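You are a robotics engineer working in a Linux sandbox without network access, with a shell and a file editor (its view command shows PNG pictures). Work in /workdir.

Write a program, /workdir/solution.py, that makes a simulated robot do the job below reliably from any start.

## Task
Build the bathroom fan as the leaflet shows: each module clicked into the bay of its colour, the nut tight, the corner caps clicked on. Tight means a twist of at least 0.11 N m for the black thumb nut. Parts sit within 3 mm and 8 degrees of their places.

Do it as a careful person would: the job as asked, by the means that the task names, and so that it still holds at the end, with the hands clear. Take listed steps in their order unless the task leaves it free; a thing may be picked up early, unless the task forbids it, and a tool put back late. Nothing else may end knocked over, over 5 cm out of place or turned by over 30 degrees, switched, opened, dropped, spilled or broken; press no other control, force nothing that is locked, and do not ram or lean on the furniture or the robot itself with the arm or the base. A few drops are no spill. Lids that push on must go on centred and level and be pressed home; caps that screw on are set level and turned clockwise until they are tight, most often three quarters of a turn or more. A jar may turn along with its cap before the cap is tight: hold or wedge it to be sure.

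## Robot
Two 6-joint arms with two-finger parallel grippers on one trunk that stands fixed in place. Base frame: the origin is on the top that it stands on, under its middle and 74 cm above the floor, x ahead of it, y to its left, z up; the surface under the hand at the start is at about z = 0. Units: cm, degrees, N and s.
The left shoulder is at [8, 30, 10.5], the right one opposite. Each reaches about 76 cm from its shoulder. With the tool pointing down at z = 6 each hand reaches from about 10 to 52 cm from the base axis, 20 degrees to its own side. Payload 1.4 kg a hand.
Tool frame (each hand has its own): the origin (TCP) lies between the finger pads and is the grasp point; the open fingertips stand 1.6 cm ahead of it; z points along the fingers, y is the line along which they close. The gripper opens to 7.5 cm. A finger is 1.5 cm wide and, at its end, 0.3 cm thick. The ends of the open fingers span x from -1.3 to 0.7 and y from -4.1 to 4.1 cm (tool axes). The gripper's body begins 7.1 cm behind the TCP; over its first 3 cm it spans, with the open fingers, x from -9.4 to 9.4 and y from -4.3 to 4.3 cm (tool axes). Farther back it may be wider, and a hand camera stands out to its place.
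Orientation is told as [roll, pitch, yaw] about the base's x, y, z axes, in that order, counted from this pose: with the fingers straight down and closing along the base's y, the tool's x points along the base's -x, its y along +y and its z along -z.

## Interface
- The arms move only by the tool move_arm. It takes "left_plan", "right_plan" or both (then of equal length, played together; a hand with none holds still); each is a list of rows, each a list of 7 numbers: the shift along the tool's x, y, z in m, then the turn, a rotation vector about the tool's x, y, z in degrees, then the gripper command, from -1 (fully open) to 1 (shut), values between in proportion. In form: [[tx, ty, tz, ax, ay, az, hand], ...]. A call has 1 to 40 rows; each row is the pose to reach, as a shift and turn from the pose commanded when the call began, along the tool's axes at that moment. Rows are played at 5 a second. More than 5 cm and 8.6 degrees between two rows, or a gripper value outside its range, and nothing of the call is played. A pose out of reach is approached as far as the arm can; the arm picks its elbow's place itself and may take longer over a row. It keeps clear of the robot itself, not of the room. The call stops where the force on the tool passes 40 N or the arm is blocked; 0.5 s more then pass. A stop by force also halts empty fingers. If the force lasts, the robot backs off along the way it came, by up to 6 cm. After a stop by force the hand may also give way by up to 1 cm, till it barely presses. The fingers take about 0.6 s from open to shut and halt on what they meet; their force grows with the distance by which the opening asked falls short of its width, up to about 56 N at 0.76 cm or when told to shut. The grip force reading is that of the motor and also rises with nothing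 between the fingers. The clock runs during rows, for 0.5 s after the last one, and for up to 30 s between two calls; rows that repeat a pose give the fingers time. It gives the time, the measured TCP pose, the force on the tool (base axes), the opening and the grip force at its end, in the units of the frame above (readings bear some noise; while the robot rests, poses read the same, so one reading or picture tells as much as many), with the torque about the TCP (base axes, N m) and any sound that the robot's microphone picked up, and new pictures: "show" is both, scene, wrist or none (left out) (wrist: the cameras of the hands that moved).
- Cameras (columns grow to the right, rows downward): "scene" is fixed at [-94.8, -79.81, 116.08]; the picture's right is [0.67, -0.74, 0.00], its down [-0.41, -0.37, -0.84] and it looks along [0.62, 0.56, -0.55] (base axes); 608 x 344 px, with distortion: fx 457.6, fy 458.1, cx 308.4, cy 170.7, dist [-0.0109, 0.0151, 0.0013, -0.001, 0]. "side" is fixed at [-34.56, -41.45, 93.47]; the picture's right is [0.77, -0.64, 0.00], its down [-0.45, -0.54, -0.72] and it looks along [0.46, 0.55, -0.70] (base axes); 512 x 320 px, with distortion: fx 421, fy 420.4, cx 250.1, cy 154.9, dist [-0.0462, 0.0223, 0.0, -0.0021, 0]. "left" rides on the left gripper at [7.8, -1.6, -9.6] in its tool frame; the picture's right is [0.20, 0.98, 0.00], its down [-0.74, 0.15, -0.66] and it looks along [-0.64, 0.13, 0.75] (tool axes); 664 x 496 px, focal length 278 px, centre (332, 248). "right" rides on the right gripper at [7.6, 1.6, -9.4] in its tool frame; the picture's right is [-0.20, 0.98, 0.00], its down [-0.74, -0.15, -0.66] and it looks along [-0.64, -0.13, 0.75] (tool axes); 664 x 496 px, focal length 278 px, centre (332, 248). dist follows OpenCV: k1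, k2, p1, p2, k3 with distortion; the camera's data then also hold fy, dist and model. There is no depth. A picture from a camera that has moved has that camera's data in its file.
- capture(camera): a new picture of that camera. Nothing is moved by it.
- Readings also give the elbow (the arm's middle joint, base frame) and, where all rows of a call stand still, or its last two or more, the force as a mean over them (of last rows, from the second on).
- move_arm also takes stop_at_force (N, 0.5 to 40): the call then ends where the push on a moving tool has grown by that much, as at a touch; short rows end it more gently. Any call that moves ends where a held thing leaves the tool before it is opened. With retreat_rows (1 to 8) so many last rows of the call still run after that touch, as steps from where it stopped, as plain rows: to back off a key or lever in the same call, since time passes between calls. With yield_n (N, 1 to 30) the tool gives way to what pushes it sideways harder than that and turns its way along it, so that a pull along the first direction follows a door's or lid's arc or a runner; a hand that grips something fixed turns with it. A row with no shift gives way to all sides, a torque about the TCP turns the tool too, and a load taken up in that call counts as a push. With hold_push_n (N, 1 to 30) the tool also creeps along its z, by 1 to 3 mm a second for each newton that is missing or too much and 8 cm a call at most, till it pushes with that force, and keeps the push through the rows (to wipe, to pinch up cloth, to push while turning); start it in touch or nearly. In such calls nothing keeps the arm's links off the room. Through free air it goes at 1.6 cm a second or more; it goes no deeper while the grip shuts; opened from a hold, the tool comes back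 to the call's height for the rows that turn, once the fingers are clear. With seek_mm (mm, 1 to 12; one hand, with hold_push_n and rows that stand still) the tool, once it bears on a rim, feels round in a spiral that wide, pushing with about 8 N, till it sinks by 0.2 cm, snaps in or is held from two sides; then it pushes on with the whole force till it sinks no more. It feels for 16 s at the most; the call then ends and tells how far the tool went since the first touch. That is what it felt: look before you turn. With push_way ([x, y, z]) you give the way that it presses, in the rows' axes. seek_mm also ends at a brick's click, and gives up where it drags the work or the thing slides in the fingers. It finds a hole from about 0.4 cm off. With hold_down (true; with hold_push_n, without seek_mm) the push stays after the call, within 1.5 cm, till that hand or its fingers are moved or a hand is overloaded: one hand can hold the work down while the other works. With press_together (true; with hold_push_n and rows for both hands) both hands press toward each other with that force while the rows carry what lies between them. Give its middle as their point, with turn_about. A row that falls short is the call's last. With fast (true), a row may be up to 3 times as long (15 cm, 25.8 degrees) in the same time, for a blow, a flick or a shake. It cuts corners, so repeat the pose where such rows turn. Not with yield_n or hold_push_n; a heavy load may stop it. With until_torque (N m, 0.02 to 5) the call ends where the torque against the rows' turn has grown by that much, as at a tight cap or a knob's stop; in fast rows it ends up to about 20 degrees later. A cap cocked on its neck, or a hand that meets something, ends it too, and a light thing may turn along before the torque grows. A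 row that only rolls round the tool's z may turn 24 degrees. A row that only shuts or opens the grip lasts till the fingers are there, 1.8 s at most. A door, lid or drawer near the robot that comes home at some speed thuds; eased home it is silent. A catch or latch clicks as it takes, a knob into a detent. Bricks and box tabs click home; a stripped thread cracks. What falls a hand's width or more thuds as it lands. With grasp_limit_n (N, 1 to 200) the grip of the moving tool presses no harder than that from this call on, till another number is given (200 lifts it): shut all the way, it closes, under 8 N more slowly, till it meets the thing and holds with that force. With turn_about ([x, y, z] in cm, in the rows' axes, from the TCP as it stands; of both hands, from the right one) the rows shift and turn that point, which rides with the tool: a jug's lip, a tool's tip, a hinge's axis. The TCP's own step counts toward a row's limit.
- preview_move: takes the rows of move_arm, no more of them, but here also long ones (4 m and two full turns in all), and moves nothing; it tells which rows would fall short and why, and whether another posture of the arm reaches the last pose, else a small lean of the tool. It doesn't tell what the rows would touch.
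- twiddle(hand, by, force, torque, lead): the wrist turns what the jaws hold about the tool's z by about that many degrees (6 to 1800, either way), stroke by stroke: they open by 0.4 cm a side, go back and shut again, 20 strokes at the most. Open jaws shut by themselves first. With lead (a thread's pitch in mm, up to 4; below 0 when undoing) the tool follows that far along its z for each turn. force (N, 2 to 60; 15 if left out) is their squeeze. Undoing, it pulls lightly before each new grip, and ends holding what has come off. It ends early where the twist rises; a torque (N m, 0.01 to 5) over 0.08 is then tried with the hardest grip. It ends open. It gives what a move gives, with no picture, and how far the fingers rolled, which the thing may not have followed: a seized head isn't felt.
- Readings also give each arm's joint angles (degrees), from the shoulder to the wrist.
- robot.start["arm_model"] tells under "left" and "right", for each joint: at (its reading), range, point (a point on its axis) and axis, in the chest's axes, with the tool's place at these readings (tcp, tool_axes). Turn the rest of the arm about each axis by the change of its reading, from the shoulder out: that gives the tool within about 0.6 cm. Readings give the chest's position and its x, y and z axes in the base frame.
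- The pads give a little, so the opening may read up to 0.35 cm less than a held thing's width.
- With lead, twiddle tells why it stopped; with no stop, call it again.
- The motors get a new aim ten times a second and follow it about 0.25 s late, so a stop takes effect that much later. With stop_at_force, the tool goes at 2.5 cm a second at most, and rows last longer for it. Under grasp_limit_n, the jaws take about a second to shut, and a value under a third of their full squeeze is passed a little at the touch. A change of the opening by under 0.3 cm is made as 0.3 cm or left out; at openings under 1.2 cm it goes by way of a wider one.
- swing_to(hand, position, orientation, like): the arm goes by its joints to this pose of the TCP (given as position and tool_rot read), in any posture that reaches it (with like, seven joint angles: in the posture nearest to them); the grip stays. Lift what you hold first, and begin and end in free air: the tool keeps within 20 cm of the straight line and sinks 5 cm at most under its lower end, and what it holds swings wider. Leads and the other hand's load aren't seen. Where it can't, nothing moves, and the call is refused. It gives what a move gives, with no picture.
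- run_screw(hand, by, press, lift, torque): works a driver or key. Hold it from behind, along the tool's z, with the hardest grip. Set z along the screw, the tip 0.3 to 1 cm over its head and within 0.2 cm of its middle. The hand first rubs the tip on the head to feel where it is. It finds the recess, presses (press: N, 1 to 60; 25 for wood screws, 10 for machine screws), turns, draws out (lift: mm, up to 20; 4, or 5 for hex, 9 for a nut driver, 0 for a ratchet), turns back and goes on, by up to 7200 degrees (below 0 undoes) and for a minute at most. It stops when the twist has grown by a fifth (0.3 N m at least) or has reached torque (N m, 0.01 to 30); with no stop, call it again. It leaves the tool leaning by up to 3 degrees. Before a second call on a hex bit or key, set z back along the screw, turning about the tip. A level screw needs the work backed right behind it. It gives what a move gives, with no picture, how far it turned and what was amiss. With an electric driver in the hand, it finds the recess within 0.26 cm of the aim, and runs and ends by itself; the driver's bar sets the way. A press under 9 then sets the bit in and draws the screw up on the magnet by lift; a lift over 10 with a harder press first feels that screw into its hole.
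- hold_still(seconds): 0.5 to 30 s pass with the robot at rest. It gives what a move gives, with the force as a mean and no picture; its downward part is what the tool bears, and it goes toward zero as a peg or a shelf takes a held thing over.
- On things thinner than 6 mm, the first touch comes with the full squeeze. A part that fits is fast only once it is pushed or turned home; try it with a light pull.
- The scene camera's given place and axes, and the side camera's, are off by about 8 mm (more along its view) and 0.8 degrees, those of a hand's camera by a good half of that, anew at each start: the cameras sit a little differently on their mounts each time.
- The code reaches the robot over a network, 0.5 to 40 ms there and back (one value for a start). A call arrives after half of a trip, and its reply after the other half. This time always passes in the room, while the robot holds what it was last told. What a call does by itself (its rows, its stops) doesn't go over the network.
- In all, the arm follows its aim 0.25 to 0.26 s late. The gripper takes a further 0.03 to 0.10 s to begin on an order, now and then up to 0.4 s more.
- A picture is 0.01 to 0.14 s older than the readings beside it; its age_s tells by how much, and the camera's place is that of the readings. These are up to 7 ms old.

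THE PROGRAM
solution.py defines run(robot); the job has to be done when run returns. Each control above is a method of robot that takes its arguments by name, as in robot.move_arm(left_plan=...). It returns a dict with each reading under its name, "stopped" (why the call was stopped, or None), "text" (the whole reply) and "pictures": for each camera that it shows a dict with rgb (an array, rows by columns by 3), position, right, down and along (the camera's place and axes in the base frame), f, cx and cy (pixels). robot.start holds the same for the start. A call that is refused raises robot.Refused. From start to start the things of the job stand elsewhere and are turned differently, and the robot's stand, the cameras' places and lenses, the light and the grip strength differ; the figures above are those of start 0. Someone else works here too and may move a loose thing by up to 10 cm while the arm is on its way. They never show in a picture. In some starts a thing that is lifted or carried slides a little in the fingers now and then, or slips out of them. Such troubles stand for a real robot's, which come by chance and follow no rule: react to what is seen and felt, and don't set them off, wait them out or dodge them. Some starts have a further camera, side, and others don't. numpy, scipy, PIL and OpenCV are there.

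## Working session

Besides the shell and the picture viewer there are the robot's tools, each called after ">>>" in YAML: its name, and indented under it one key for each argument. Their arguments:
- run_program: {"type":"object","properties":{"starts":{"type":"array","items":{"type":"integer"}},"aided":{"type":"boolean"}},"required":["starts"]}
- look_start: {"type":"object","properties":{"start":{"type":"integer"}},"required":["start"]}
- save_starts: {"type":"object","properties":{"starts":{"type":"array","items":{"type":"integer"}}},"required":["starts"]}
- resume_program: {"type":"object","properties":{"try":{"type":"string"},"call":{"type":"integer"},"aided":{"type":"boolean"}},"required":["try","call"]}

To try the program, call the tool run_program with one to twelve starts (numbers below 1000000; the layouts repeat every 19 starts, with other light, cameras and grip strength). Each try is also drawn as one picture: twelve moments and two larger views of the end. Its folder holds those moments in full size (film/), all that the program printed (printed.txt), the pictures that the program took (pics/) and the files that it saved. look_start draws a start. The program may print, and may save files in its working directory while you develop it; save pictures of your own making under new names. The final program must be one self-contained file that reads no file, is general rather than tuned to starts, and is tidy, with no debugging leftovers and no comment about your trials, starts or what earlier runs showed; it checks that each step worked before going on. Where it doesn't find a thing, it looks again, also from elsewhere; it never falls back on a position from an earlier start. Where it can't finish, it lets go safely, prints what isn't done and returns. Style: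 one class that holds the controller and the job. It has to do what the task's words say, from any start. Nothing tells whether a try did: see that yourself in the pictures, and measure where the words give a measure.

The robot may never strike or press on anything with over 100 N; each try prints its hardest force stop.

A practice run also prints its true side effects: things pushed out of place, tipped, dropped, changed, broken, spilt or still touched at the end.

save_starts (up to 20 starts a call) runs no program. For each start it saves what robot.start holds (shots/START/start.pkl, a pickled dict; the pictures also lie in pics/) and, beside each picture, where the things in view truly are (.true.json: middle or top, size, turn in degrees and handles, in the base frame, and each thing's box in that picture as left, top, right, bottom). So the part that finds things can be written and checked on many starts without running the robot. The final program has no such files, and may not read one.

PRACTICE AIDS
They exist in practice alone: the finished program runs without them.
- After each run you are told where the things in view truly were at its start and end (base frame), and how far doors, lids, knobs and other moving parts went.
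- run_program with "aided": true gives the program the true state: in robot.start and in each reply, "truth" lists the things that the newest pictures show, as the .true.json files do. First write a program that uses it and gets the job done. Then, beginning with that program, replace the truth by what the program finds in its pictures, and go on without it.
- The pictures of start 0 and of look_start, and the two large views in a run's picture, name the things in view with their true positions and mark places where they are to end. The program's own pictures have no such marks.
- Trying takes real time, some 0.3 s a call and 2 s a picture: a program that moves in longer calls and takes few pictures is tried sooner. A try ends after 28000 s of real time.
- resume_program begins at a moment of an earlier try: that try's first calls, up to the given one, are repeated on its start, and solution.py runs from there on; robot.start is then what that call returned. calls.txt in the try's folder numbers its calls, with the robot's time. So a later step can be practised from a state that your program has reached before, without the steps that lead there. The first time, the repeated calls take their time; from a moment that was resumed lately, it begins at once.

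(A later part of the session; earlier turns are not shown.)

View /workdir/runs/046_start168/film.png

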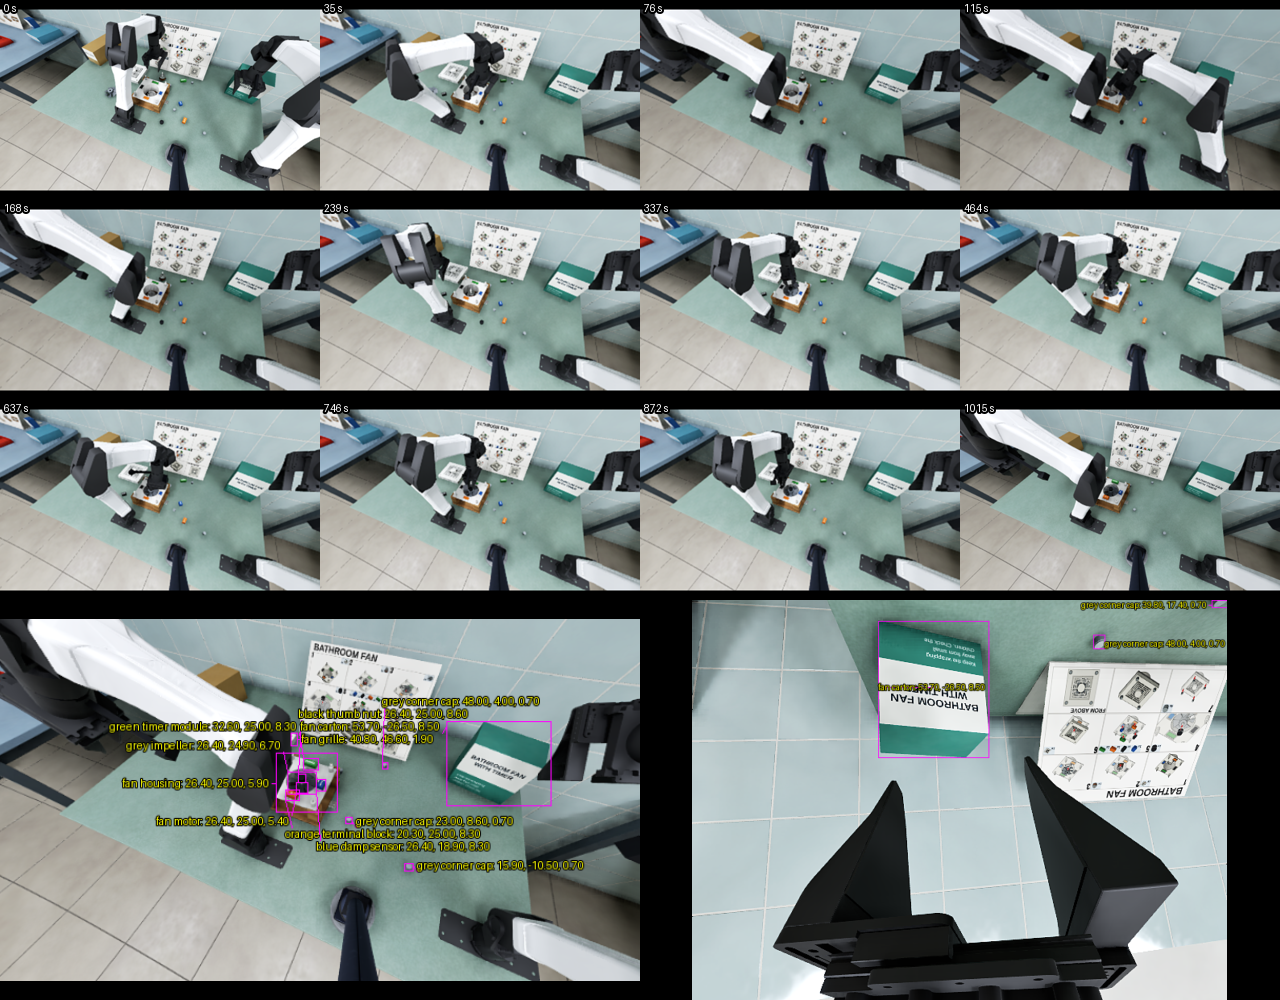

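```bash
cd /workdir; wc -l src/*; cat src/g_run.py; cat src/f_job.py
```

```text
   214 src/a_head.py
    11 src/a_init.py
   376 src/b_arm.py
   438 src/c_see.py
    85 src/d_chart.py
   291 src/e_find.py
   547 src/f_job.py
     3 src/g_run.py
  1965 total

def run(robot):
    FanBuilder(robot).build()
    # ------------------------------------------------------------------ choosing grasps

    @staticmethod
    def grasps(kind):
        """The tool's poses in a part's own frame from which it can be gripped, their tilts and its widths."""
        shape = KINDS[kind]
        yaw, tilt = grid(np.arange(0, 360, 360 / shape.grips), np.arange(-30, 41, 5))
        height = shape.nip + 0.55 * np.cos(np.radians(tilt)) + 0.65 * np.abs(np.sin(np.radians(tilt)))
        poses = shift(z=height) @ turn("z", yaw) @ turn("y", -tilt) @ FINGERS_DOWN @ shift(z=-1.0)
        return poses, tilt, 2 * shape.radius + 2 * np.abs(poses[:, :2, 1]) @ shape.half

    def awkwardness(self, arm, poses, width, heights, part):
        """What it costs to work at these poses and so far above them; infinite where it can't be done."""
        postures = self.posture_for(arm, poses)
        leeway = np.min([self.leeway(arm, self.posture_for(arm, shift(z=z) @ poses)) for z in (0, *heights)], 0)
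        cost = np.full(len(poses), np.inf)
        for opening in np.unique(width):
            ok = (leeway > 2.5) & (width == opening)
            if ok.any():
                room = self.clearance(arm, postures[ok], opening, [part])
                own = np.minimum(room.own, self.elbow_room(arm, self.posture_for(arm, shift(z=max(heights)) @ poses[ok]), opening))
                cost[ok] = (np.maximum(9 - leeway[ok], 0) * 0.6 + np.abs(postures[ok, 5]) / 90
                            + np.maximum(0.5 - room.fingers, 0) * 12 + np.maximum(1.5 - room.body, 0) * 5
                            + np.maximum(1.3 - own, 0) * 10 + np.clip(2 - room.wary, 0, 12) * 0.7
                            + np.maximum(np.array([[0.4], [0.7]]) - [room.body, own], 0).sum(0) * 20
                            + np.where(np.min([room.fingers, room.body, own], 0) < -0.2, np.inf, 0))
        return cost

    def holds(self, arm, part):
        """The ways in which an arm can pick a part up, the best first."""
        grasps, tilts, widths = self.grasps(part.kind)
        poses = part.pose @ grasps
        costs = self.awkwardness(arm, poses, widths + 1.4, [1.5], part) + np.abs(tilts) / 6 + 0.5 * (widths - widths.min())
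        eyes = (shift(z=2.0) @ poses @ arm.mount)[:, None, :3, 3]
        sight_lines = part.pose[:3, 3] + (eyes - part.pose[:3, 3]) * np.linspace(0.1, 0.9, 17)[:, None]
        costs += np.clip(-6 * self.block_distance(self.obstacles([part]), sight_lines).min(1), 0, 9)
        if part.kind == "motor":
            costs += 2 * grasps[:, 0, 1] ** 2
        if part.kind == "toppled motor":
            costs += 25 * (0.65 + grasps[:, 0, 2])
        for pose in part.tried:
            costs += 3 * ((poses[:, :3, :3] * pose[:3, :3]).sum((1, 2)) > 2.9)
        return [Record(arm=arm, grasp=grasps[k], width=widths[k], opening=widths[k] + 1.6, goal=None, step=None, cost=costs[k])
                for k in np.argsort(costs) if np.isfinite(costs[k])]

    def carries(self, holds, part):
        """The ways in which these holds of one arm let it put a part in, the best first."""
        shape, ways = KINDS[part.kind], []
        grasps, widths = np.array([hold.grasp for hold in holds]), np.array([hold.width for hold in holds])
        for seat in self.housing.pose @ part.seat @ turn("z", np.arange(shape.folds) * 360 / shape.folds) if holds else []:
            costs = self.awkwardness(holds[0].arm, seat @ grasps, widths + 0.8, [shape.entry - shape.seat + 0.6], part)
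            ways += [Record(**dict(vars(hold), goal=seat, cost=hold.cost + cost)) for hold, cost in zip(holds, costs) if np.isfinite(cost)]
        return sorted(ways, key=lambda way: way.cost)

    @staticmethod
    def on_tip(poses):
        """The tool turned as in these poses, with the lowest corner of the shut fingers at the origin."""
        turned = shift(*np.moveaxis(-poses[..., :3, 3], -1, 0)) @ poses
        return turned @ shift(np.clip(8 * poses[..., 2, 0], -0.5, 0.5), 0, -1.55)

    def way_out(self, part):
        """The shift along the table that takes a cramped part to where it is gripped best; None if there is none."""
        steps = arc([0, 0, 0], 1.0, 24)[:, None, :3] * np.arange(0, 10.1, 0.5)[:, None]
        outline = carried(part.pose, block_corners(BLOCKS[part.kind][0]))[::2] + [0, 0, 0.1]
        room = self.block_distance(self.obstacles([part]), steps[..., None, :] + outline).min(2)
        free = np.cumprod((room > min(0.8, room[0, 0] - 0.1)) & (self.on_chart(self.margins[0], steps + part.pose[:3, 3]) > -3), 1) > 0
        best, place = Record(cost=np.inf, step=None), part.pose
        for step in steps[:, 8::4][free[:, 8::4]]:
            part.pose = shift(*step) @ place
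            cost = min((way.cost for way in self.holds(self.fitters(part)[0], part)), default=np.inf) + np.linalg.norm(step) / 4
            best = min(best, Record(cost=cost, step=step), key=lambda option: option.cost)
        part.pose = place
        return best.step

    def drags(self, part):
        """The ways in which the shut fingers, pressed on a low part's top, can draw it out of a cramped place."""
        step, ways = self.way_out(part) if KINDS[part.kind].top < 3 else None, []
        if step is None:
            return ways
        yaw, tilt, lean = grid(np.arange(0, 360, 10), np.arange(-40, 51, 5), span(30, 5))
        poses = (shift(*part.pose[:3, 3] - 0.3 * step / np.linalg.norm(step) + [0, 0, KINDS[part.kind].top])
                 @ self.on_tip(turn("z", yaw) @ turn("x", lean) @ turn("y", -tilt) @ FINGERS_DOWN))
        for arm in self.arms:
            costs = np.hypot(tilt, lean) / 12
            for share in (0, 0.25, 0.5, 1):
                ok = np.isfinite(costs)
                costs[ok] += self.awkwardness(arm, shift(*share * step) @ poses[ok], np.zeros(ok.sum()), [1.5], part) / (1 + 3 * share)
            ways += [Record(arm=arm, grasp=np.linalg.solve(part.pose, poses[k]), opening=0, step=step, cost=costs[k])
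                     for k in np.argsort(costs)[:20] if np.isfinite(costs[k])]
        return ways

    def fitters(self, part):
        """The arms that reach a part's seat, the handier one first."""
        seat = (self.housing.pose @ part.seat)[:3, 3]
        return [arm for k, arm in enumerate(self.arms_near(seat)) if k == 0 or np.linalg.norm(seat[:2] - arm.base[:2, 3]) < 54]

    def ways(self, part):
        """The ways to put a part in, to put it aside to a better place or to drag it there, the best first."""
        def in_order(ways):
            return sorted(ways, key=lambda way: way.cost + 3 * (way.arm is not self.worker))

        ways = []
        for arm in self.arms:
            holds = self.holds(arm, part)
            if any(arm is fitter for fitter in self.fitters(part)):
                ways += self.carries(holds, part)[:8]
            ways += [Record(**dict(vars(hold), cost=hold.cost + 10 + 10 * part.moves)) for hold in holds[:5]]
        yield from in_order(way for way in ways if way.cost < 22)
        yield from in_order(self.drags(part))
        yield from in_order(way for way in ways if way.cost >= 22)

    def above(self, arm, pose, height):
        """The pose raised by so much, and tilted forward if the arm can't get there otherwise."""
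        raised = shift(z=height) @ pose
        sideways = turn("z", self.bearing(arm, pose[:3, 3]))[:3, 1]
        for tilt in range(0, 60, 2):
            result = twisted(raised, np.r_[0, 0, 0, -tilt * sideways])
            if self.leeway(arm, self.posture_for(arm, result)) > 2.5:
                return result
        raise self.Setback("a pose is out of reach")

    # ------------------------------------------------------------------ picking up

    def sight_load(self, view, doubt):
        """Fits the held part's shape; "doubt" tells along and about the tool's axes how far it may have moved."""
        axes = np.kron(np.eye(2), view.tool[:3, :3]) * doubt
        return self.match(view, view.load.part, view.tool @ view.load.pose, axes @ axes.T) or Record(quality=0, count=0)

    def read_lettering(self, view):
        """Edge samples on the held part's lettering, which tell it from any background."""
        shape, pose = KINDS[view.load.part.kind], view.tool @ view.load.pose
        points = np.stack(grid(*[span(max(half - 0.2, 0), 0.06) for half in shape.half], [shape.top]), 1)
        points = points[self.unhidden(view.camera[:3, 3], carried(pose, points), self.screens(view, view.load.part), 0.2)]
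        if len(points) < 2:
            return view.load.lettering
        shade = self.sample(view.image, self.pixels(view, carried(pose, points + 0.04 * np.r_[np.eye(2, 3), -np.eye(2, 3)][:, None]))).sum(2)
        angle = np.arctan2(shade[0] - shade[2], shade[3] - shade[1])
        edges = np.c_[points, np.cos(angle), np.sin(angle), 0 * angle, 1 + 0 * angle]
        offsets, contrast = self.edge_offsets(view, *self.projected(view, edges, pose), edges[:, 6], 1.5)
        edges = edges[(np.abs(offsets) < 0.3) & (contrast > max(0.5 * contrast.max(), 25))]
        return edges[::1 + len(edges) // 50]

    def follow_part(self, arm, reply, part, slack):
        """Measures the part anew in a reply's picture, and tells whether it is seen there."""
        fit = self.sight_part(self.view_of(arm, reply), part, slack)
        if fit:
            self.place_part(part, fit)
        return fit is not None

    def approach(self, part, way):
        """Brings the hand over a part and measures the part from there; gives False if the arm can't get there."""
        arm, place, pose = way.arm, part.pose, part.pose @ way.grasp
        self.engage(arm)
        self.reset_opening(arm, way.opening)
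        hover = self.above(arm, pose, self.headroom(part))
        reply = self.travel(arm, self.posture_for(arm, hover), then=[self.posture_for(arm, pose)], look=True)
        if reply is None:
            return False
        if not any(self.follow_part(arm, reply, part, slack + self.vagueness(arm)) for slack in (0.4, 1.2)):
            self.lose(part, part.pose)
            part.tried.append(pose)
            raise self.Setback(f"the {part.kind} part isn't where it was")
        if np.any(np.abs(twist_between(place, part.pose)) > [1.3, 1.3, 9, 9, 9, 20]):
            raise self.Setback(f"the {part.kind} part has moved")
        part.tried.append(pose)
        self.glide(arm, self.above(arm, part.pose @ way.grasp, 2.5))
        return True

    def pick(self, part, way):
        """Picks up the part that the hand hovers over."""
        arm = way.arm
        self.glide(arm, shift(z=1.2) @ part.pose @ way.grasp)
        for _ in range(3):
            self.follow_part(arm, self.glide(arm, part.pose @ way.grasp, rocks=8, look=True), part, 0.3)
            miss = np.linalg.solve(part.pose @ way.grasp, self.tool(arm))[:3, 3]
            if (np.abs(miss) < [0.15, 0.25, 0.15]).all():
                break
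        held = np.linalg.solve(self.tool(arm), part.pose)
        held[:3, 3] -= [0, (held @ [0, 0, KINDS[part.kind].nip + 0.5, 1])[1], 0]
        self.grip(arm, Record(part=part, pose=held, width=way.width - 0.1, lettering=np.zeros((0, 7))))
        view = self.watch_load(arm, self.glide(arm, self.above(arm, self.tool(arm), 3.0), look=True),
                               [0.06, 0.08, 0.06, 0.7, 0.7, 2.5])
        arm.load.lettering = self.read_lettering(view)

    def grip(self, arm, load):
        """Shuts the fingers on a part, and opens them again if they meet anything else."""
        self.set_opening(arm, 0)
        if abs(arm.width - load.width) > 0.3:
            self.set_opening(arm, max(arm.width, load.width) + 1.4)
            self.lose(load.part, load.part.pose)
            raise self.Setback(f"the fingers didn't get hold of the {load.part.kind} part")
        arm.load, load.part.pose = load, None

    def watch_load(self, arm, reply, doubt=(0.03, 0.01, 0.03, 0.1, 0.3, 0.4)):
        """Makes sure that the part is in the fingers, follows it if it has slid there, and gives the view."""
        load, view = arm.load, self.view_of(arm, reply)
        if abs(arm.width - load.width) > 0.35:
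            raise self.Setback(f"the {load.part.kind} part isn't held as it should be")
        pitch = 3.0 if load.part.kind in ("motor", "grille") or len(load.lettering) else 0.8
        spin = 6.0 if KINDS[load.part.kind].radius else 1.0
        near, far = self.sight_load(view, doubt), self.sight_load(view, [0.25, 0.06, 0.3, 0.8, pitch, spin])
        fit = far if far.quality > 0.7 and far.count > 1.45 * near.count else near
        if fit.quality > 0.55:
            load.pose = np.linalg.solve(view.tool, fit.pose)
        return view

    def carry(self, arm, goal, height):
        """Brings the held part to so far above a pose; gives False if the arm can't get there."""
        at_goal = goal @ np.linalg.inv(arm.load.pose)
        reply = self.travel(arm, self.posture_for(arm, self.above(arm, at_goal, height)), look=True)
        if reply is not None:
            self.watch_load(arm, reply)
        return reply is not None

    def release(self, arm):
        """Opens the fingers while they still bear lightly on the held part, and lifts the hand off it."""
        load, part = arm.load, arm.load.part
        self.push(arm, self.tool(arm), 2, rocks=0)
        part.pose, arm.load = self.housing.pose @ part.seat if part.fitted else self.tool(arm) @ load.pose, None
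        self.set_opening(arm, load.width + 1.0)
        self.glide(arm, self.above(arm, self.tool(arm), self.headroom(part)))

    def free_spots(self, part, arms):
        """Places on the table with room for a part, those that these arms reach best first."""
        points = np.dstack([CHART, 0 * self.table])[::3, ::3].reshape(-1, 3)
        size = np.hypot(*np.vstack([block_corners(block) for block in BLOCKS[part.kind]])[:, :2].T).max()
        room = np.minimum(self.on_chart(self.margins[0], points), self.block_distance(self.obstacles([part]), points)) - size
        cost = np.maximum(6 - room, 0) * 2 + sum((np.linalg.norm(points - arm.base[:3, 3], axis=1) - 29) ** 2 / 20 for arm in arms)
        return [shift(*points[k]) for k in np.argsort(cost) if room[k] > 1.5]

    def put_aside(self, arm):
        """Sets the held part down on a free spot; the toppled motor, if need be, only steep enough to right itself, or flat."""
        load, slants, stances = arm.load, np.zeros(1), np.eye(4)
        if load.part.kind == "toppled motor":
            slants = np.array([0, 12, 24, 34, 90])
            stances = shift(z=2.06 * np.sin(np.radians(slants))) @ turn("y", slants) @ np.linalg.inv(ON_ITS_SIDE)
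        spots = self.free_spots(load.part, [arm, self.fitters(load.part)[0]])[:80:2 * len(slants)]
        poses = (np.reshape(spots, (-1, 1, 1, 4, 4)) @ turn("z", np.arange(0, 360, 20)[:, None]) @ stances).reshape(-1, 4, 4)
< truncated lines 252-274 >
...(*way.step) @ part.pose)

    def fetch(self, part):
        """Picks a part up so that it can be put in, and gives the way; None if something else had to be done first."""
        for way in self.ways(part):
            if not way.arm.known:
                return self.learn_arm(way.arm)
            if self.approach(part, way):
                if way.step is not None:
                    return self.drag(part, way)
                self.pick(part, way)
                if way.goal is not None:
                    return way
                self.put_aside(way.arm)
                return self.lose(part, part.pose) if part.kind == "toppled motor" else None
        raise self.Stuck(f"no arm can get the {part.kind} part to its place")

    @staticmethod
    def headroom(part):
        """How far the fingers have to rise from a part to be clear of it."""
        return max(4.0, max(block[-1] for block in BLOCKS[part.kind.split()[-1]]) - KINDS[part.kind].nip + 0.6)

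    # ------------------------------------------------------------------ putting in

    def push(self, arm, pose, force, rocks=6, circle=0.0, swivel=0.0, stride=0.35):
        """Bears straight down with about that force on what stops the tool at that pose.

        Meanwhile the tool rocks for so many rows, goes round in widening circles and swivels.
        """
        posture = self.posture_for(arm, pose)
        if self.leeway(arm, posture) < -3:
            raise self.Setback("a pose is out of reach")
        point = (pose @ arm.load.pose)[:3, 3] if arm.load else pose[:3, 3] + 1.5 * pose[:3, 2]
        jacobian = self.jacobian(arm, posture, point)
        forces = force + min(force, FRICTION) * (STIFFNESS > 20)
        goal = posture + arm.trim - np.degrees(np.degrees(jacobian[2]) / 100 * forces / STIFFNESS)
        quiver, inverse = 0.6 * self.quiver(arm, posture, point), np.linalg.pinv(jacobian, rcond=1e-4)
        rows = [row + quiver * (-1) ** k * bool(rocks) for k, row in enumerate(self.in_rows(arm, [arm.command, goal], stride))]
        for k in range(rocks):
            radius, angle = circle * min(1, 0.3 + 1.2 * k / rocks), 2 * np.pi * k / 11
            twist = [radius * np.cos(angle), radius * np.sin(angle), 0, 0, 0, swivel * np.sin(k)]
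            rows.append(goal + (quiver * (-1) ** k + inverse @ twist) * min(1, (rocks - k) / 6))
        return self.play(arm, self.within_limits(arm, np.array(rows + [goal])))

    def bear(self, arm, goal, height, force, **motion):
        """Pushes the held part down on what stops it so high over its goal, and tells how high it is then."""
        if self.push(arm, goal @ shift(z=height) @ np.linalg.inv(arm.load.pose), force, **motion)["halted"]:
            raise self.Setback("the hand was stopped")
        return np.linalg.solve(goal, self.tool(arm) @ arm.load.pose)[2, 3]

    def misfit(self, arm, trouble):
        """A setback after which the arm has to view the housing anew."""
        arm.known, arm.sights = False, 0
        return self.Setback(trouble)

    def aim(self, view, seat):
        """A seat's pose as this view shows it."""
        mark = self.mark()
        fit = self.match(view, mark, mark.pose, self.doubt_about_mark(view) + np.diag([0.1, 0.1, 0.03, 0.2, 0.2, 0.6]) ** 2)
        if fit and fit.share > 0.2 and fit.quality < 0.3:
            raise self.misfit(view.arm, "the housing isn't where it was")
        return (fit.pose if fit and fit.quality > 0.5 else mark.pose) @ np.linalg.solve(mark.seat, seat)

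    def line_up(self, arm, seat, height):
        """Holds the part so high over its seat, and gives the seat's pose as it is seen from there."""
        target = self.housing.pose @ seat
        for attempt in range(5):
            lift = height + (1.0 if attempt == 0 else 0)
            reply = self.glide(arm, target @ shift(z=lift) @ np.linalg.inv(arm.load.pose), rocks=10, look=True)
            target = self.aim(self.watch_load(arm, reply), seat)
            miss = np.linalg.solve(target, self.tool(arm) @ arm.load.pose)
            if attempt and np.hypot(*miss[:2, 3]) < 0.09:
                break
        return target

    def feel_rim(self, arm, target, rim):
        """Touches the rim beside an opening, and so learns what a picture can't tell: how far off the part hangs."""
        load, beside = arm.load, target @ shift(0.5, 0.5)
        self.glide(arm, beside @ shift(z=rim + 0.5) @ np.linalg.inv(load.pose), rocks=6)
        error = rim - 0.05 - self.bear(arm, beside, rim - 0.35, 2)
        ray = load.pose[:3, 3] - arm.mount[:3, 3]
        load.pose = shift(*ray * np.clip(error, -0.5, 0.5) / (ray @ load.pose[:3, 2])) @ load.pose
        self.glide(arm, shift(z=0.8) @ self.tool(arm))

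    def work_in(self, arm, target):
        """Lowers the held part on its opening and stirs it till it sinks in; tells how high it is left."""
        shape = KINDS[arm.load.part.kind]
        rim = shape.entry - shape.seat
        height = self.bear(arm, target, rim - 0.35, 2)
        if height > rim + 1:
            raise self.misfit(arm, f"the {arm.load.part.kind} part meets something above its opening")
        for share in (0.5, 1.0):
            if height > rim - min(0.55, 0.6 * rim):
                height = self.bear(arm, target, rim - 0.2, 3.5, rocks=34, circle=share * shape.stir, swivel=(0.5 + share) * shape.swivel)
        last = rim - 0.3
        while last > height > 0.1:
            last, height = height - 0.1, self.bear(arm, target, max(height - 0.7, 0), 3.5, rocks=8, swivel=shape.swivel / 3)
        return height

    def press_top(self, arm, part):
        """Presses along the middle of a part with the lowest edge of the shut fingers till it clicks."""
        shape, left = KINDS[part.kind], part.left
        self.set_opening(arm, 0)
        for offset in np.outer([0, 0.3, -0.3], shape.half * (np.array(shape.half) == max(shape.half))):
            on_top = shift(*(left.place @ [*offset, shape.top + 0.1, 1])[:3]) @ self.on_tip(left.grasp)
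            self.glide(arm, shift(z=1.0) @ on_top)
            self.glide(arm, shift(z=0.4) @ on_top, rocks=10)
            for force in (4, 12, 19, 25, 30):
                if not self.clicked:
                    self.push(arm, on_top, force)
            if self.clicked:
                break
        self.glide(arm, self.above(arm, on_top, 3.0))

    def take_back(self, arm, part):
        """Grips a part again that was let go of at its seat."""
        self.set_opening(arm, part.left.load.width + 1.2)
        self.glide(arm, part.left.grasp, rocks=8)
        part.fitted = False
        self.grip(arm, part.left.load)

    def put_in(self, arm, part):
        """Takes the held part to its seat, works it in, presses it home and lets go of it."""
        shape, load = KINDS[part.kind], arm.load
        rim = shape.entry - shape.seat
        if not self.carry(arm, self.housing.pose @ part.seat, rim + 3):
            raise self.Setback("no clear way leads to the housing")
        if rim < 0.8:
            self.feel_rim(arm, self.housing.pose @ part.seat, rim)
        for x, y, yaw in carried(turn("z", 45 * (len(part.tried) - 1)), NUDGES) * shape.nudge:
            target = self.line_up(arm, part.seat @ shift(x, y) @ turn("z", yaw), rim + 0.35)
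            height, grasp = self.work_in(arm, target), self.tool(arm)
            if height < 0.6 * rim:
                target[:2, 3] = (target + grasp @ load.pose)[:2, 3] / 2
                for force in (9, 14, 19, 24):
                    if shape.clicks and not self.clicked:
                        self.push(arm, target @ np.linalg.inv(load.pose), force, rocks=8)
                height = height if shape.clicks else self.bear(arm, target, 0, 8)
            if self.clicked or height < min(0.4, 0.4 * rim):
                break
        else:
            raise self.misfit(arm, f"the {part.kind} part doesn't go in")
        part.fitted, part.left = True, Record(place=target, grasp=grasp, load=load)
        self.release(arm)

    # ------------------------------------------------------------------ the nut

    def stroke(self, arm, nut):
        """The longest run of the tool's poses, clockwise, in which the arm can grip the nut and turn it."""
        poses, tilts, widths = self.grasps("nut")
        costs = self.awkwardness(arm, nut.pose @ shift(z=-0.3) @ poses, widths + 1.0, [0.6], nut)
        runs = []
        for tilt in np.unique(tilts):
            ring, fine = np.tile(poses[tilts == tilt], (2, 1, 1))[::-1], np.tile(costs[tilts == tilt] < 5, 2)[::-1]
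            for first in range(len(ring) // 2):
                count = int(np.cumprod(fine[first:first + 14]).sum())
                runs.append((count - abs(tilt) / 4, ring[first:first + count]))
        return max(runs, key=lambda run: run[0] * (len(run[1]) > 2))[1]

    def tighten(self, arm, nut):
        """Turns the nut down stroke by stroke, reading the twist every 10 degrees, till that has grown by enough."""
        self.learn_arm(arm)
        stroke, twists = self.stroke(arm, nut), self.twists
        if len(stroke) < 3:
            raise self.Stuck("the hand has no room to turn the nut")
        width, needed = 2 * KINDS["nut"].radius, (KINDS["nut"].seat - NUT_HOME) / NUT_PITCH * 36
        self.reset_opening(arm, width + 1.0)
        if not self.travel(arm, self.posture_for(arm, self.above(arm, nut.pose @ stroke[0], 2.5))):
            raise self.Setback("no clear way leads to the nut")
        while len(twists) < 1.6 * needed:
            reply = self.glide(arm, nut.pose @ stroke[0], rocks=8, look=True)
            place = self.aim(self.view_of(arm, reply), nut.seat)
            self.glide(arm, place @ stroke[0], rocks=6)
            self.set_opening(arm, 0)
            if abs(arm.width - width + 0.1) > 0.35:
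                raise self.Stuck("the nut is no longer on the shaft")
            for angle in np.arange(10, 15 * len(stroke) - 14, 10):
                nut.seat[2, 3] = max(nut.seat[2, 3] - NUT_PITCH / 36, NUT_HOME)
                reply = self.push(arm, place @ turn("z", -angle) @ stroke[0], 3, rocks=0, stride=2.0)
                twists.append(reply[arm.name + "_ft_torque"][2])
                tight = len(twists) > 10 and np.mean(twists[-2:]) > np.median(twists) + NUT_TORQUE
                if tight:
                    break
            self.push(arm, self.tool(arm), 0, rocks=0)
            self.set_opening(arm, width + 1.0)
            nut.pose = self.housing.pose @ nut.seat
            if tight:
                self.glide(arm, self.above(arm, self.tool(arm), 4.0))
                if len(twists) < 0.8 * needed:
                    raise self.Setback("the nut binds before it is down")
                return
            back = [place @ turn("z", -step) @ stroke[0] for step in np.arange(angle, 0, -10)]
            self.play(arm, self.in_rows(arm, [arm.command, *self.posture_for(arm, np.array(back))]))
        raise self.Stuck("the nut doesn't get tight")

    # ------------------------------------------------------------------ the job

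    def recover(self, arm):
        """Brings a hand up into free air, and puts aside what it still holds."""
        load = arm.load
        if load and (self.clicked or load.part.fitted):
            load.part.fitted = True
            self.release(arm)
        elif load and arm.width < load.width - 0.6:
            self.lose(load.part, self.tool(arm))
            arm.load = None
        elif not load and arm.grip == 1 and arm.width > 0.5:
            self.set_opening(arm, arm.width + 1.0)
        self.make_room(arm, [arm.width])
        if arm.load:
            load.width = arm.width
            self.put_aside(arm)
            self.lose(load.part, load.part.pose)

    def persist(self, step, *arguments):
        """Repeats a step till it tells that it has worked, and recovers from each setback on the way."""
        for attempt in range(16):
            try:
                if attempt:
                    self.recover(self.worker)
                if step(*arguments):
                    return
            except (self.Setback, self.robot.Refused) as setback:
                print("Setback:", setback)
        raise self.Stuck("there were too many setbacks")

    def get_bearings(self):
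        """Charts the table, finds the housing and the parts, and learns the errors of the arm at work."""
        pictures, views = self.robot.start["pictures"], []
        fixed = [name for name in ("scene", "side") if name in pictures]
        if not self.surveys:
            views = [self.fixed_view(pictures[name]) for name in fixed]
            for view in views + [self.view_of(arm, self.robot.start) for arm in self.arms]:
                self.chart(view)
        for arm in self.arms:
            self.tuck(arm)
        for name in fixed:
            views.append(self.fixed_view(self.robot.capture(camera=name)["pictures"][name]))
            self.chart(views[-1])
        self.find_housing(views)
        self.learn_arm(self.worker)
        self.locate(self.parts, 40)
        return True

    def fit(self, part):
        """Finds a part, fetches it and makes it fast; gives False if something else had to be done first."""
        if not part.fitted:
            self.clicked = False
            self.insist_on(part)
            way = self.fetch(part)
            if way is None:
                return False
            part.seat = upright(np.linalg.solve(self.housing.pose, way.goal))
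            self.put_in(way.arm, part)
        if part.kind == "nut":
            self.tighten(self.worker, part)
        if KINDS[part.kind].clicks and not self.clicked:
            self.press_top(self.worker, part)
            if not self.clicked:
                self.take_back(self.worker, part)
                raise self.Setback(f"the {part.kind} part doesn't click")
        return True

    def set_down(self, arm):
        """Lowers what a hand holds on whatever lies under it, and lets go of it."""
        for _ in range(40 if arm.load else 0):
            height = self.tool(arm)[2, 3]
            self.push(arm, shift(z=-0.8) @ self.tool(arm), 0, rocks=0)
            if self.tool(arm)[2, 3] > height - 0.3:
                return self.release(arm)

    def build(self):
        """Does the job as far as it can be done, leaves the hands empty and clear, and reports."""
        steps = list(self.parts)
        try:
            self.persist(self.get_bearings)
            while steps:
                self.persist(self.fit, steps[0])
                del steps[0]
        except self.Stuck as trouble:
            print("Stopped:", trouble)
        for step in (self.recover, self.set_down, self.tuck):
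            try:
                step(self.worker)
            except (self.Stuck, self.Setback, self.robot.Refused) as trouble:
                print("While withdrawing:", trouble)
        print("Not done: " + ", ".join(part.kind for part in steps) if steps else "The fan is built.")
```

```bash
cd /workdir; sed -n 248,278p src/f_job.py; cat src/e_find.py
```

```text
        raise self.Stuck(f"there is no room to set the {load.part.kind} part down")

    def drag(self, part, way):
        """Draws the part that the hand hovers over along the table."""
        arm = way.arm
        self.follow_part(arm, self.glide(arm, shift(z=1.2) @ part.pose @ way.grasp, rocks=8, look=True), part, 0.3)
        touch = part.pose @ way.grasp
        self.glide(arm, shift(z=0.4) @ touch, rocks=6)
        self.push(arm, touch, 4)
        touch[2, 3] = self.tool(arm)[2, 3]
        for share in np.linspace(0, 1, 7)[1:]:
            self.push(arm, shift(*share * way.step) @ touch, 4, rocks=0)
        self.glide(arm, self.above(arm, self.tool(arm), 4.0))
        self.lose(part, shift(*way.step) @ part.pose)

    def fetch(self, part):
        """Picks a part up so that it can be put in, and gives the way; None if something else had to be done first."""
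        for way in self.ways(part):
            if not way.arm.known:
                return self.learn_arm(way.arm)
            if self.approach(part, way):
                if way.step is not None:
                    return self.drag(part, way)
                self.pick(part, way)
                if way.goal is not None:
                    return way
                self.put_aside(way.arm)
                return self.lose(part, part.pose) if part.kind == "toppled motor" else None
        raise self.Stuck(f"no arm can get the {part.kind} part to its place")

    @staticmethod
    # ------------------------------------------------------------------ choosing views

    def lookouts(self, arm, count=24000):
        """A wide choice of postures to take pictures from."""
        low, high = [-140, 14, 7, -12, -25, -110], [140, 54, 36, 35, 25, 110]
        bearing, out, up, tilt, lean, roll = np.random.default_rng(0).uniform(low, high, (count, 6)).T
        bends = np.tile(self.in_plane(arm, *(values[:count // 24] for values in (out, up, tilt))), (24, 1))
        postures = np.c_[bearing, bends, lean, roll]
        return postures[self.leeway(arm, postures) > 4]

    def in_free_view(self, arm, postures, points):
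        """For each posture, which of the points the camera sees past the open hand, and from how far."""
        tool = self.tool(arm, postures)
        eye = (tool @ self.true_mount(arm))[:, None, :3, 3]
        rays = np.float32(points - eye) @ np.float32(tool[:, :3, :3])
        ahead, aside = (np.degrees(np.arctan2(sign * rays[..., k], rays[..., 2])) for k, sign in ((0, -1), (1, arm.side)))
        free = (ahead > 4) & (aside > -38) & (aside < 42) & ((ahead < 33) | (ahead < 50) & (np.abs(aside - 8) < 14))
        distance = np.linalg.norm(rays, axis=-1)
        return free & (eye[..., 2] - points[..., 2] > 0.55 * distance), distance

    def vagueness(self, arm):
        """How far the hand may be from where it is believed to be."""
        return 2.0 / (1 + sum(sighting.view.arm is arm for sighting in self.sightings))

    def safest(self, arm, postures, daring=12):
        """Those of the postures, not looked from before, that keep clear of all, or else reach least into the unknown."""
        for survey in self.surveys:
            if survey.arm is arm and survey.spent:
                postures = postures[np.abs(postures - survey.posture).max(1) > 12]
        if not len(postures):
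            return postures
        room = self.clearance(arm, postures, FULL_OPENING)
        wary = np.where(room.all > 2 + self.vagueness(arm), room.wary, -np.inf)
        return postures[wary > min(1.5, max(np.sort(wary)[-12:][0], -daring))]

    def view_from(self, arm, postures):
        """Takes a picture from the first of the postures that the arm can get to; None if there is none."""
        self.engage(arm)
        self.reset_opening(arm, FULL_OPENING)
        for posture in postures[:8]:
            reply = self.travel(arm, posture, look=True)
            if reply is not None:
                return self.view_of(arm, reply)
        return None

    def facing(self, arm, point, nearest, farthest, daring=12):
        """Safe postures from which the camera sees a point from so far, past what stands on the table."""
        free, distance = self.in_free_view(arm, arm.lookouts, point[None])
        postures = arm.lookouts[(free & (distance > nearest) & (distance < farthest))[:, 0]][:900]
        eyes = (self.tool(arm, postures) @ self.true_mount(arm))[:, None, :3, 3]
        lines = point + (eyes - point) * np.linspace(0.25, 0.9, 10)[:, None]
        trunk = np.array([(*arm.base[:2, 3], 0, 0, 0, 4.6, 30.0)])
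        return self.safest(arm, postures[self.block_distance(np.vstack([self.obstacles(), trunk]), lines).min(1) > 1.5], daring)

    def arms_near(self, point):
        """The arms, the one that is handier for that point first."""
        return sorted(self.arms, key=lambda arm: max(np.linalg.norm(arm.base[:2, 3] - point[:2]), 42) - 6 * (arm is self.worker))

    def explore(self):
        """Takes the picture that shows most of what is still worth a look; None if nothing is."""
        from_table = cv2.distanceTransform(np.uint8(~self.table), cv2.DIST_L2, 3)
        worth = self.curiosity * np.where(self.table, 0.1, np.exp(-from_table / 8))
        if self.housing.pose is not None:
            worth *= np.exp(-np.linalg.norm(CHART - self.housing.pose[:2, 3], axis=2) / 40)
        points = np.dstack([CHART, 0 * worth])
        worth = cv2.blur(worth * (self.block_distance(self.obstacles(), points) > 0), (3, 3))[1::3, 1::3]
        points, worth = points[1::3, 1::3][worth > 1e-3], worth[worth > 1e-3]
        options = []
        for arm in self.arms:
            postures = self.safest(arm, arm.lookouts[len(self.surveys) % 7::7])
            free, distance = self.in_free_view(arm, postures, points)
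            gains = (free & (distance < 44)) @ worth * (1 if arm is self.worker else 0.25)
            gains /= 1 + np.abs(postures - arm.posture).max(1, initial=0) / 300
            options.append((gains.max(initial=0), arm, postures[np.argsort(-gains)]))
        for gain, arm, postures in sorted(options, key=lambda option: -option[0]):
            view = self.view_from(arm, postures) if gain > 0.03 else None
            if view:
                return view
        return None

    def take_in(self, view):
        """Charts what a view shows, and looks for the parts in it."""
        self.chart(view)
        free, distance = self.in_free_view(view.arm, view.posture[None], np.dstack([CHART, 0 * self.table]).reshape(-1, 3))
        near = (distance < 48).reshape(self.table.shape)
        self.curiosity[near & free.reshape(near.shape)] *= 0.3
        self.curiosity[near & (self.overhead(view, view.table, 0, 4) > 0.7)] *= 0.2
        if self.sightings:
            self.notice(view)

    # ------------------------------------------------------------------ finding the housing

    def spot_bays(self, view, heights=(-3.0, 0.0, 3.0)):
        """The likeliest poses of the housing, judged by the colours of its bays."""
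        found = []
        for height in heights:
            image = cv2.blur(self.overhead(view, view.rgb, PLATE + height, 2), (2, 2))
            colours = image / (cv2.dilate(image, np.ones((9, 9))) + 10)
            likeness = {name: np.maximum(1 - np.linalg.norm(colours - np.float32(colour), axis=2) / 0.5, 0)
                        * (0.3 if name == "black" else 1) * image.any(2) for name, colour in BAY_COLOURS.items()}
            for yaw in range(0, 360, 6):
                places = carried(turn("z", yaw), np.array([[*BAYS[name], 0] for name in likeness]))[:, :2]
                score = sum(np.roll(layer, -np.round(place / (2 * CELL)).astype(int), (0, 1))
                            for layer, place in zip(likeness.values(), places))
                best = np.array(np.unravel_index(np.argmax(score), score.shape))
                found.append((score.max(), shift(*(MAP_CORNER + (best - 0.5) * 2 * CELL), height) @ turn("z", yaw)))
        return sorted(found, key=lambda entry: -entry[0])[:3]

    def find_housing(self, views):
        """Goes to look where these views suggest the housing, then all over, till a hand's camera has it."""
        hints = sorted((self.spot_bays(view, [0.0])[0] for view in views), key=lambda hint: -hint[0])
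        places = [pose[:3, 3] + [0, 0, PLATE] for score, pose in hints[:2] if score > 0.9]
        for attempt in range(24):
            view = None
            if attempt < 2 * len(places):
                place = places[attempt // 2]
                arm = self.arms_near(place)[0]
                postures = self.facing(arm, place, 22, 36)
                view = self.view_from(arm, postures[np.argsort(np.abs(postures - arm.posture).max(1))])
            view = view or self.explore()
            if view is None:
                break
            self.measure_fingers(view)
            found = self.sight_housing(view)
            self.take_in(view)
            if found:
                return
        raise self.Stuck("the housing wasn't found")

    def learn_arm(self, arm):
        """Views the housing from the postures that tell the most about the arm's errors, unless these are known."""
        for attempt in range(14):
            if arm.known or arm.sights + attempt / 3 >= 8:
                break
            self.engage(arm)
            postures, worth = self.facing(arm, self.housing.pose[:3, 3] + [0, 0, PLATE + 1], 14, 34)[:200], []
            for posture in postures:
                view = self.placed(Record(arm=arm, posture=posture))
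                noise = self.sensitivity(view, self.mark().pose[:3, 3])[1] + np.diag([0.03] * 3 + [0.15] * 3) ** 2
                worth.append(np.linalg.slogdet(self.doubt_about_mark(view) + noise)[1] - np.linalg.slogdet(noise)[1]
                             - np.abs(posture - arm.posture).max() / 100)
            view = self.view_from(arm, postures[np.argsort(worth)[::-1]])
            if view is None:
                break
            self.measure_fingers(view)
            self.sight_housing(view)
            self.take_in(view)
        arm.known = True

    # ------------------------------------------------------------------ finding the parts

    def spot_parts(self, view, kinds):
        """Leads to loose parts: patches of a part's colours and size that have bare table around them."""
        if view.table_tint is None:
            return []
        bright, green, warm = np.moveaxis(view.tints - view.table_tint, 2, 0)
        plain = (green < -0.05) & (np.abs(warm) < 0.12)
        colours = {"blue": (warm < -0.25) & (green < 0.1), "green": (green > 0.2) & (np.abs(warm) < 0.15), "orange": warm > 0.25,
                   "black": plain & (bright < -0.55), "grey": plain & (bright > -1.2), "white": plain & (bright > 0)}
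        leads, eye, off_table = [], view.camera[:3, 3], view.clear & (view.table == 0)
        for kind in kinds:
            names, core, rim = LOOKS[kind]
            step, height = 1 + (core > 1.5), 0.55 * KINDS[kind].top
            alike = [colours[name] & off_table for name in names.split()]
            layers = self.overhead(view, np.float32(np.dstack([view.clear, np.any(alike, 0), alike[0], view.table])), height, step)
            inner, middle, outer = (cv2.filter2D(layers, -1, np.float32(disc(radius / CELL / step))) * (CELL * step) ** 2 / np.pi
                                    for radius in (core, rim, rim + 1))
            inner, ring = inner / np.maximum(inner[..., :1], 0.8 * core ** 2), (outer - middle) / np.maximum((outer - middle)[..., :1], 1.4 * rim)
            score = inner[..., 1] * np.minimum(middle[..., 2] / 0.3, 1) - ring[..., 1] - np.maximum(0.6 - ring[..., 3], 0) * (core < 5)
            score = cv2.GaussianBlur(score, (0, 0), 0.3 * core / CELL / step)
            for cell in np.argwhere((score > 0.3) & (score == cv2.dilate(score, disc(rim / CELL / step)))):
                point = np.r_[MAP_CORNER + cell * CELL * step, height]
                sight_line = point + (eye - point) * np.linspace(0, 0.9, 40)[:, None]
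                if np.linalg.norm(eye - point) < min(55, 2.6 * eye[2]) and self.block_distance(self.obstacles(), sight_line).min() > 0:
                    leads.append(Record(kind=kind, pose=shift(*point[:2]), score=score[tuple(cell)], visits=0, fitted=False))
        return sorted(leads, key=lambda lead: -lead.score)

    def sight_part(self, view, part, slack, yaws=(0,)):
        """Looks for a loose part within about so far of its pose, turned by these yaws; gives the fit or None."""
        slope, play = self.sensitivity(view, part.pose[:3, 3])
        doubt = np.diag(slope @ self.covariance @ slope.T + play)
        doubt = np.diag(np.r_[slack ** 2, slack ** 2, doubt[2:5], min(12 * slack, 12) ** 2])
        standing = shift(z=-part.pose[2, 3]) @ upright(part.pose)
        guises = [part, Record(kind="black in shadow", fitted=False)] if part.kind == "black" else [part]
        fits = [self.match(view, guise, standing @ turn("z", yaw), doubt) for guise in guises for yaw in yaws]
        fit = max(filter(None, fits), key=lambda fit: fit.quality, default=None)
        if fit and part.kind == "motor":
            fit = self.match(view, part, self.turned_to_lugs(view, fit.pose), doubt * np.diag([0.1, 0.1, 1, 1, 1, 0.1]))
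        return fit if fit and fit.quality > 0.6 else None

    def sight_toppled(self, view, lead):
        """Looks for the motor lying on its side, with its shaft at the end where less of the table shows."""
        def merit(fit):
            shaft = carried(fit.pose, line([2.5, 0, 2.06], [4.6, 0, 2.06], 8)[:, :3])
            return fit.quality - 0.3 * self.sample(view.table, self.pixels(view, shaft)).mean()

        guise = Record(kind="toppled motor", pose=lead.pose, fitted=False)
        return max(filter(None, (self.sight_part(view, guise, 0.9, [yaw]) for yaw in range(0, 360, 30))), key=merit, default=None)

    def place_part(self, part, fit):
        relative = np.linalg.solve(fit.view.camera, fit.pose)
        self.calibrate(fit, part)
        part.pose = upright(self.placed(fit.view).camera @ relative)
        if fit.kind == "toppled motor":
            part.kind = fit.kind

    def missing(self, kind):
        return [part for part in self.parts if part.kind == kind and part.pose is None]

    def is_bare(self, view, pose):
        """Whether a view shows nothing but table around a place."""
        around = np.vstack([arc([0, 0, 0.7], radius, 10)[:, :3] for radius in (0.4, 0.8, 1 + self.vagueness(view.arm))])
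        pixels = self.pixels(view, carried(pose, around))
        return self.in_frame(view, pixels).all() and self.sample(view.table, pixels).min() > 0.9

    def is_taken(self, pose):
        """Whether something known stands at a place."""
        return self.block_distance(self.obstacles(), pose[None, :3, 3])[0] < 0.3

    @staticmethod
    def is_sure(lead, fit):
        """Whether a fit is near, whole and good enough to take a lead for the part."""
        large, distance = KINDS[lead.kind].top > 2, np.linalg.norm(fit.pose[:3, 3] - fit.view.camera[:3, 3])
        needed = 0.67 if lead.kind == "motor" else 0.75 if large or distance < 27 else 0.83
        return (distance < (42 if large else 36) and fit.quality > needed and (fit.share > 0.7 or fit.count > 100)
                and (lead.score > (0.35 if large else 0.55) or lead.visits > 0))

    def notice(self, view):
        """Forgets the parts whose places are bare, and follows up what looks like a missing one."""
        for part in self.parts:
            if part.pose is not None and not part.fitted and self.is_bare(view, part.pose):
                self.lose(part, part.pose)
        for lead in self.spot_parts(view, [kind for kind in KINDS if self.missing(kind)]):
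            if not self.missing(lead.kind) or self.is_taken(lead.pose):
                continue
            fit = self.sight_part(view, lead, 0.9, np.arange(0, 360 / KINDS[lead.kind].folds, 90 if lead.kind == "motor" else 30))
            if fit is None and lead.kind == "motor" and self.parts[0].tried:
                fit = self.sight_toppled(view, lead)
            if fit is None:
                continue
            lead.pose = shift(*fit.pose[:2, 3])
            twins = [old for old in self.leads if old.kind == lead.kind and np.linalg.norm(old.pose - lead.pose) < 2]
            lead.visits = max((old.visits for old in twins), default=0)
            if self.is_sure(lead, fit):
                self.place_part(self.missing(lead.kind)[0], fit)
            else:
                lead.score *= fit.quality
                self.leads = [old for old in self.leads if not any(old is twin for twin in twins)] + [lead]
        self.leads = [lead for lead in self.leads if not self.is_taken(lead.pose) and not self.is_bare(view, lead.pose)]

    def lose(self, part, last_pose):
        """Gives a part up as missing, and has the search begin around where it was."""
        part.pose, part.kind = None, part.kind.split()[-1]
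        self.curiosity += 0.2 + 30 * np.exp(-(np.linalg.norm(CHART - last_pose[:2, 3], axis=2) / 12) ** 2)

    def follow_lead(self, kinds, least, daring):
        """Takes a close picture of the best lead to one of these kinds that scores so much; None if there is none."""
        for lead in sorted(self.leads, key=lambda lead: -lead.score / 2 ** lead.visits):
            if lead.kind in kinds and lead.score / 2 ** lead.visits > least:
                lead.visits += 1
                point = lead.pose[:3, 3] + [0, 0, 1]
                for arm in self.arms_near(point):
                    postures = self.facing(arm, point, *((22, 34) if lead.kind == "grille" else (14, 24)), daring)
                    view = self.view_from(arm, postures[np.argsort(np.abs(postures - arm.posture).max(1))])
                    if view:
                        return view
        return None

    def locate(self, parts, patience, daring=3):
        """Looks around, in at most so many pictures, till these parts are found; tells whether they are."""
        for count in range(patience):
            kinds = {part.kind for part in parts if part.pose is None}
            view = kinds and (self.follow_lead(kinds, 0.15 if count % 3 == 2 else 0.35, daring) or self.explore()
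                              or self.follow_lead(kinds, 0.04, daring))
            if not view:
                break
            self.take_in(view)
        return all(part.pose is not None for part in parts)

    def insist_on(self, part):
        """Finds a part; if it isn't found at once, doubts all that was found before and searches the whole table anew."""
        if self.locate([part], 30):
            return
        self.curiosity, self.leads = self.curiosity + 1, []
        for survey in self.surveys:
            survey.spent = False
        for other in self.parts:
            if other.pose is not None and not other.fitted and other.kind not in ("motor", "impeller", "grille"):
                self.lose(other, other.pose)
        if not self.locate([part], 50, daring=10):
            raise self.Stuck(f"the {part.kind} part wasn't found")
```

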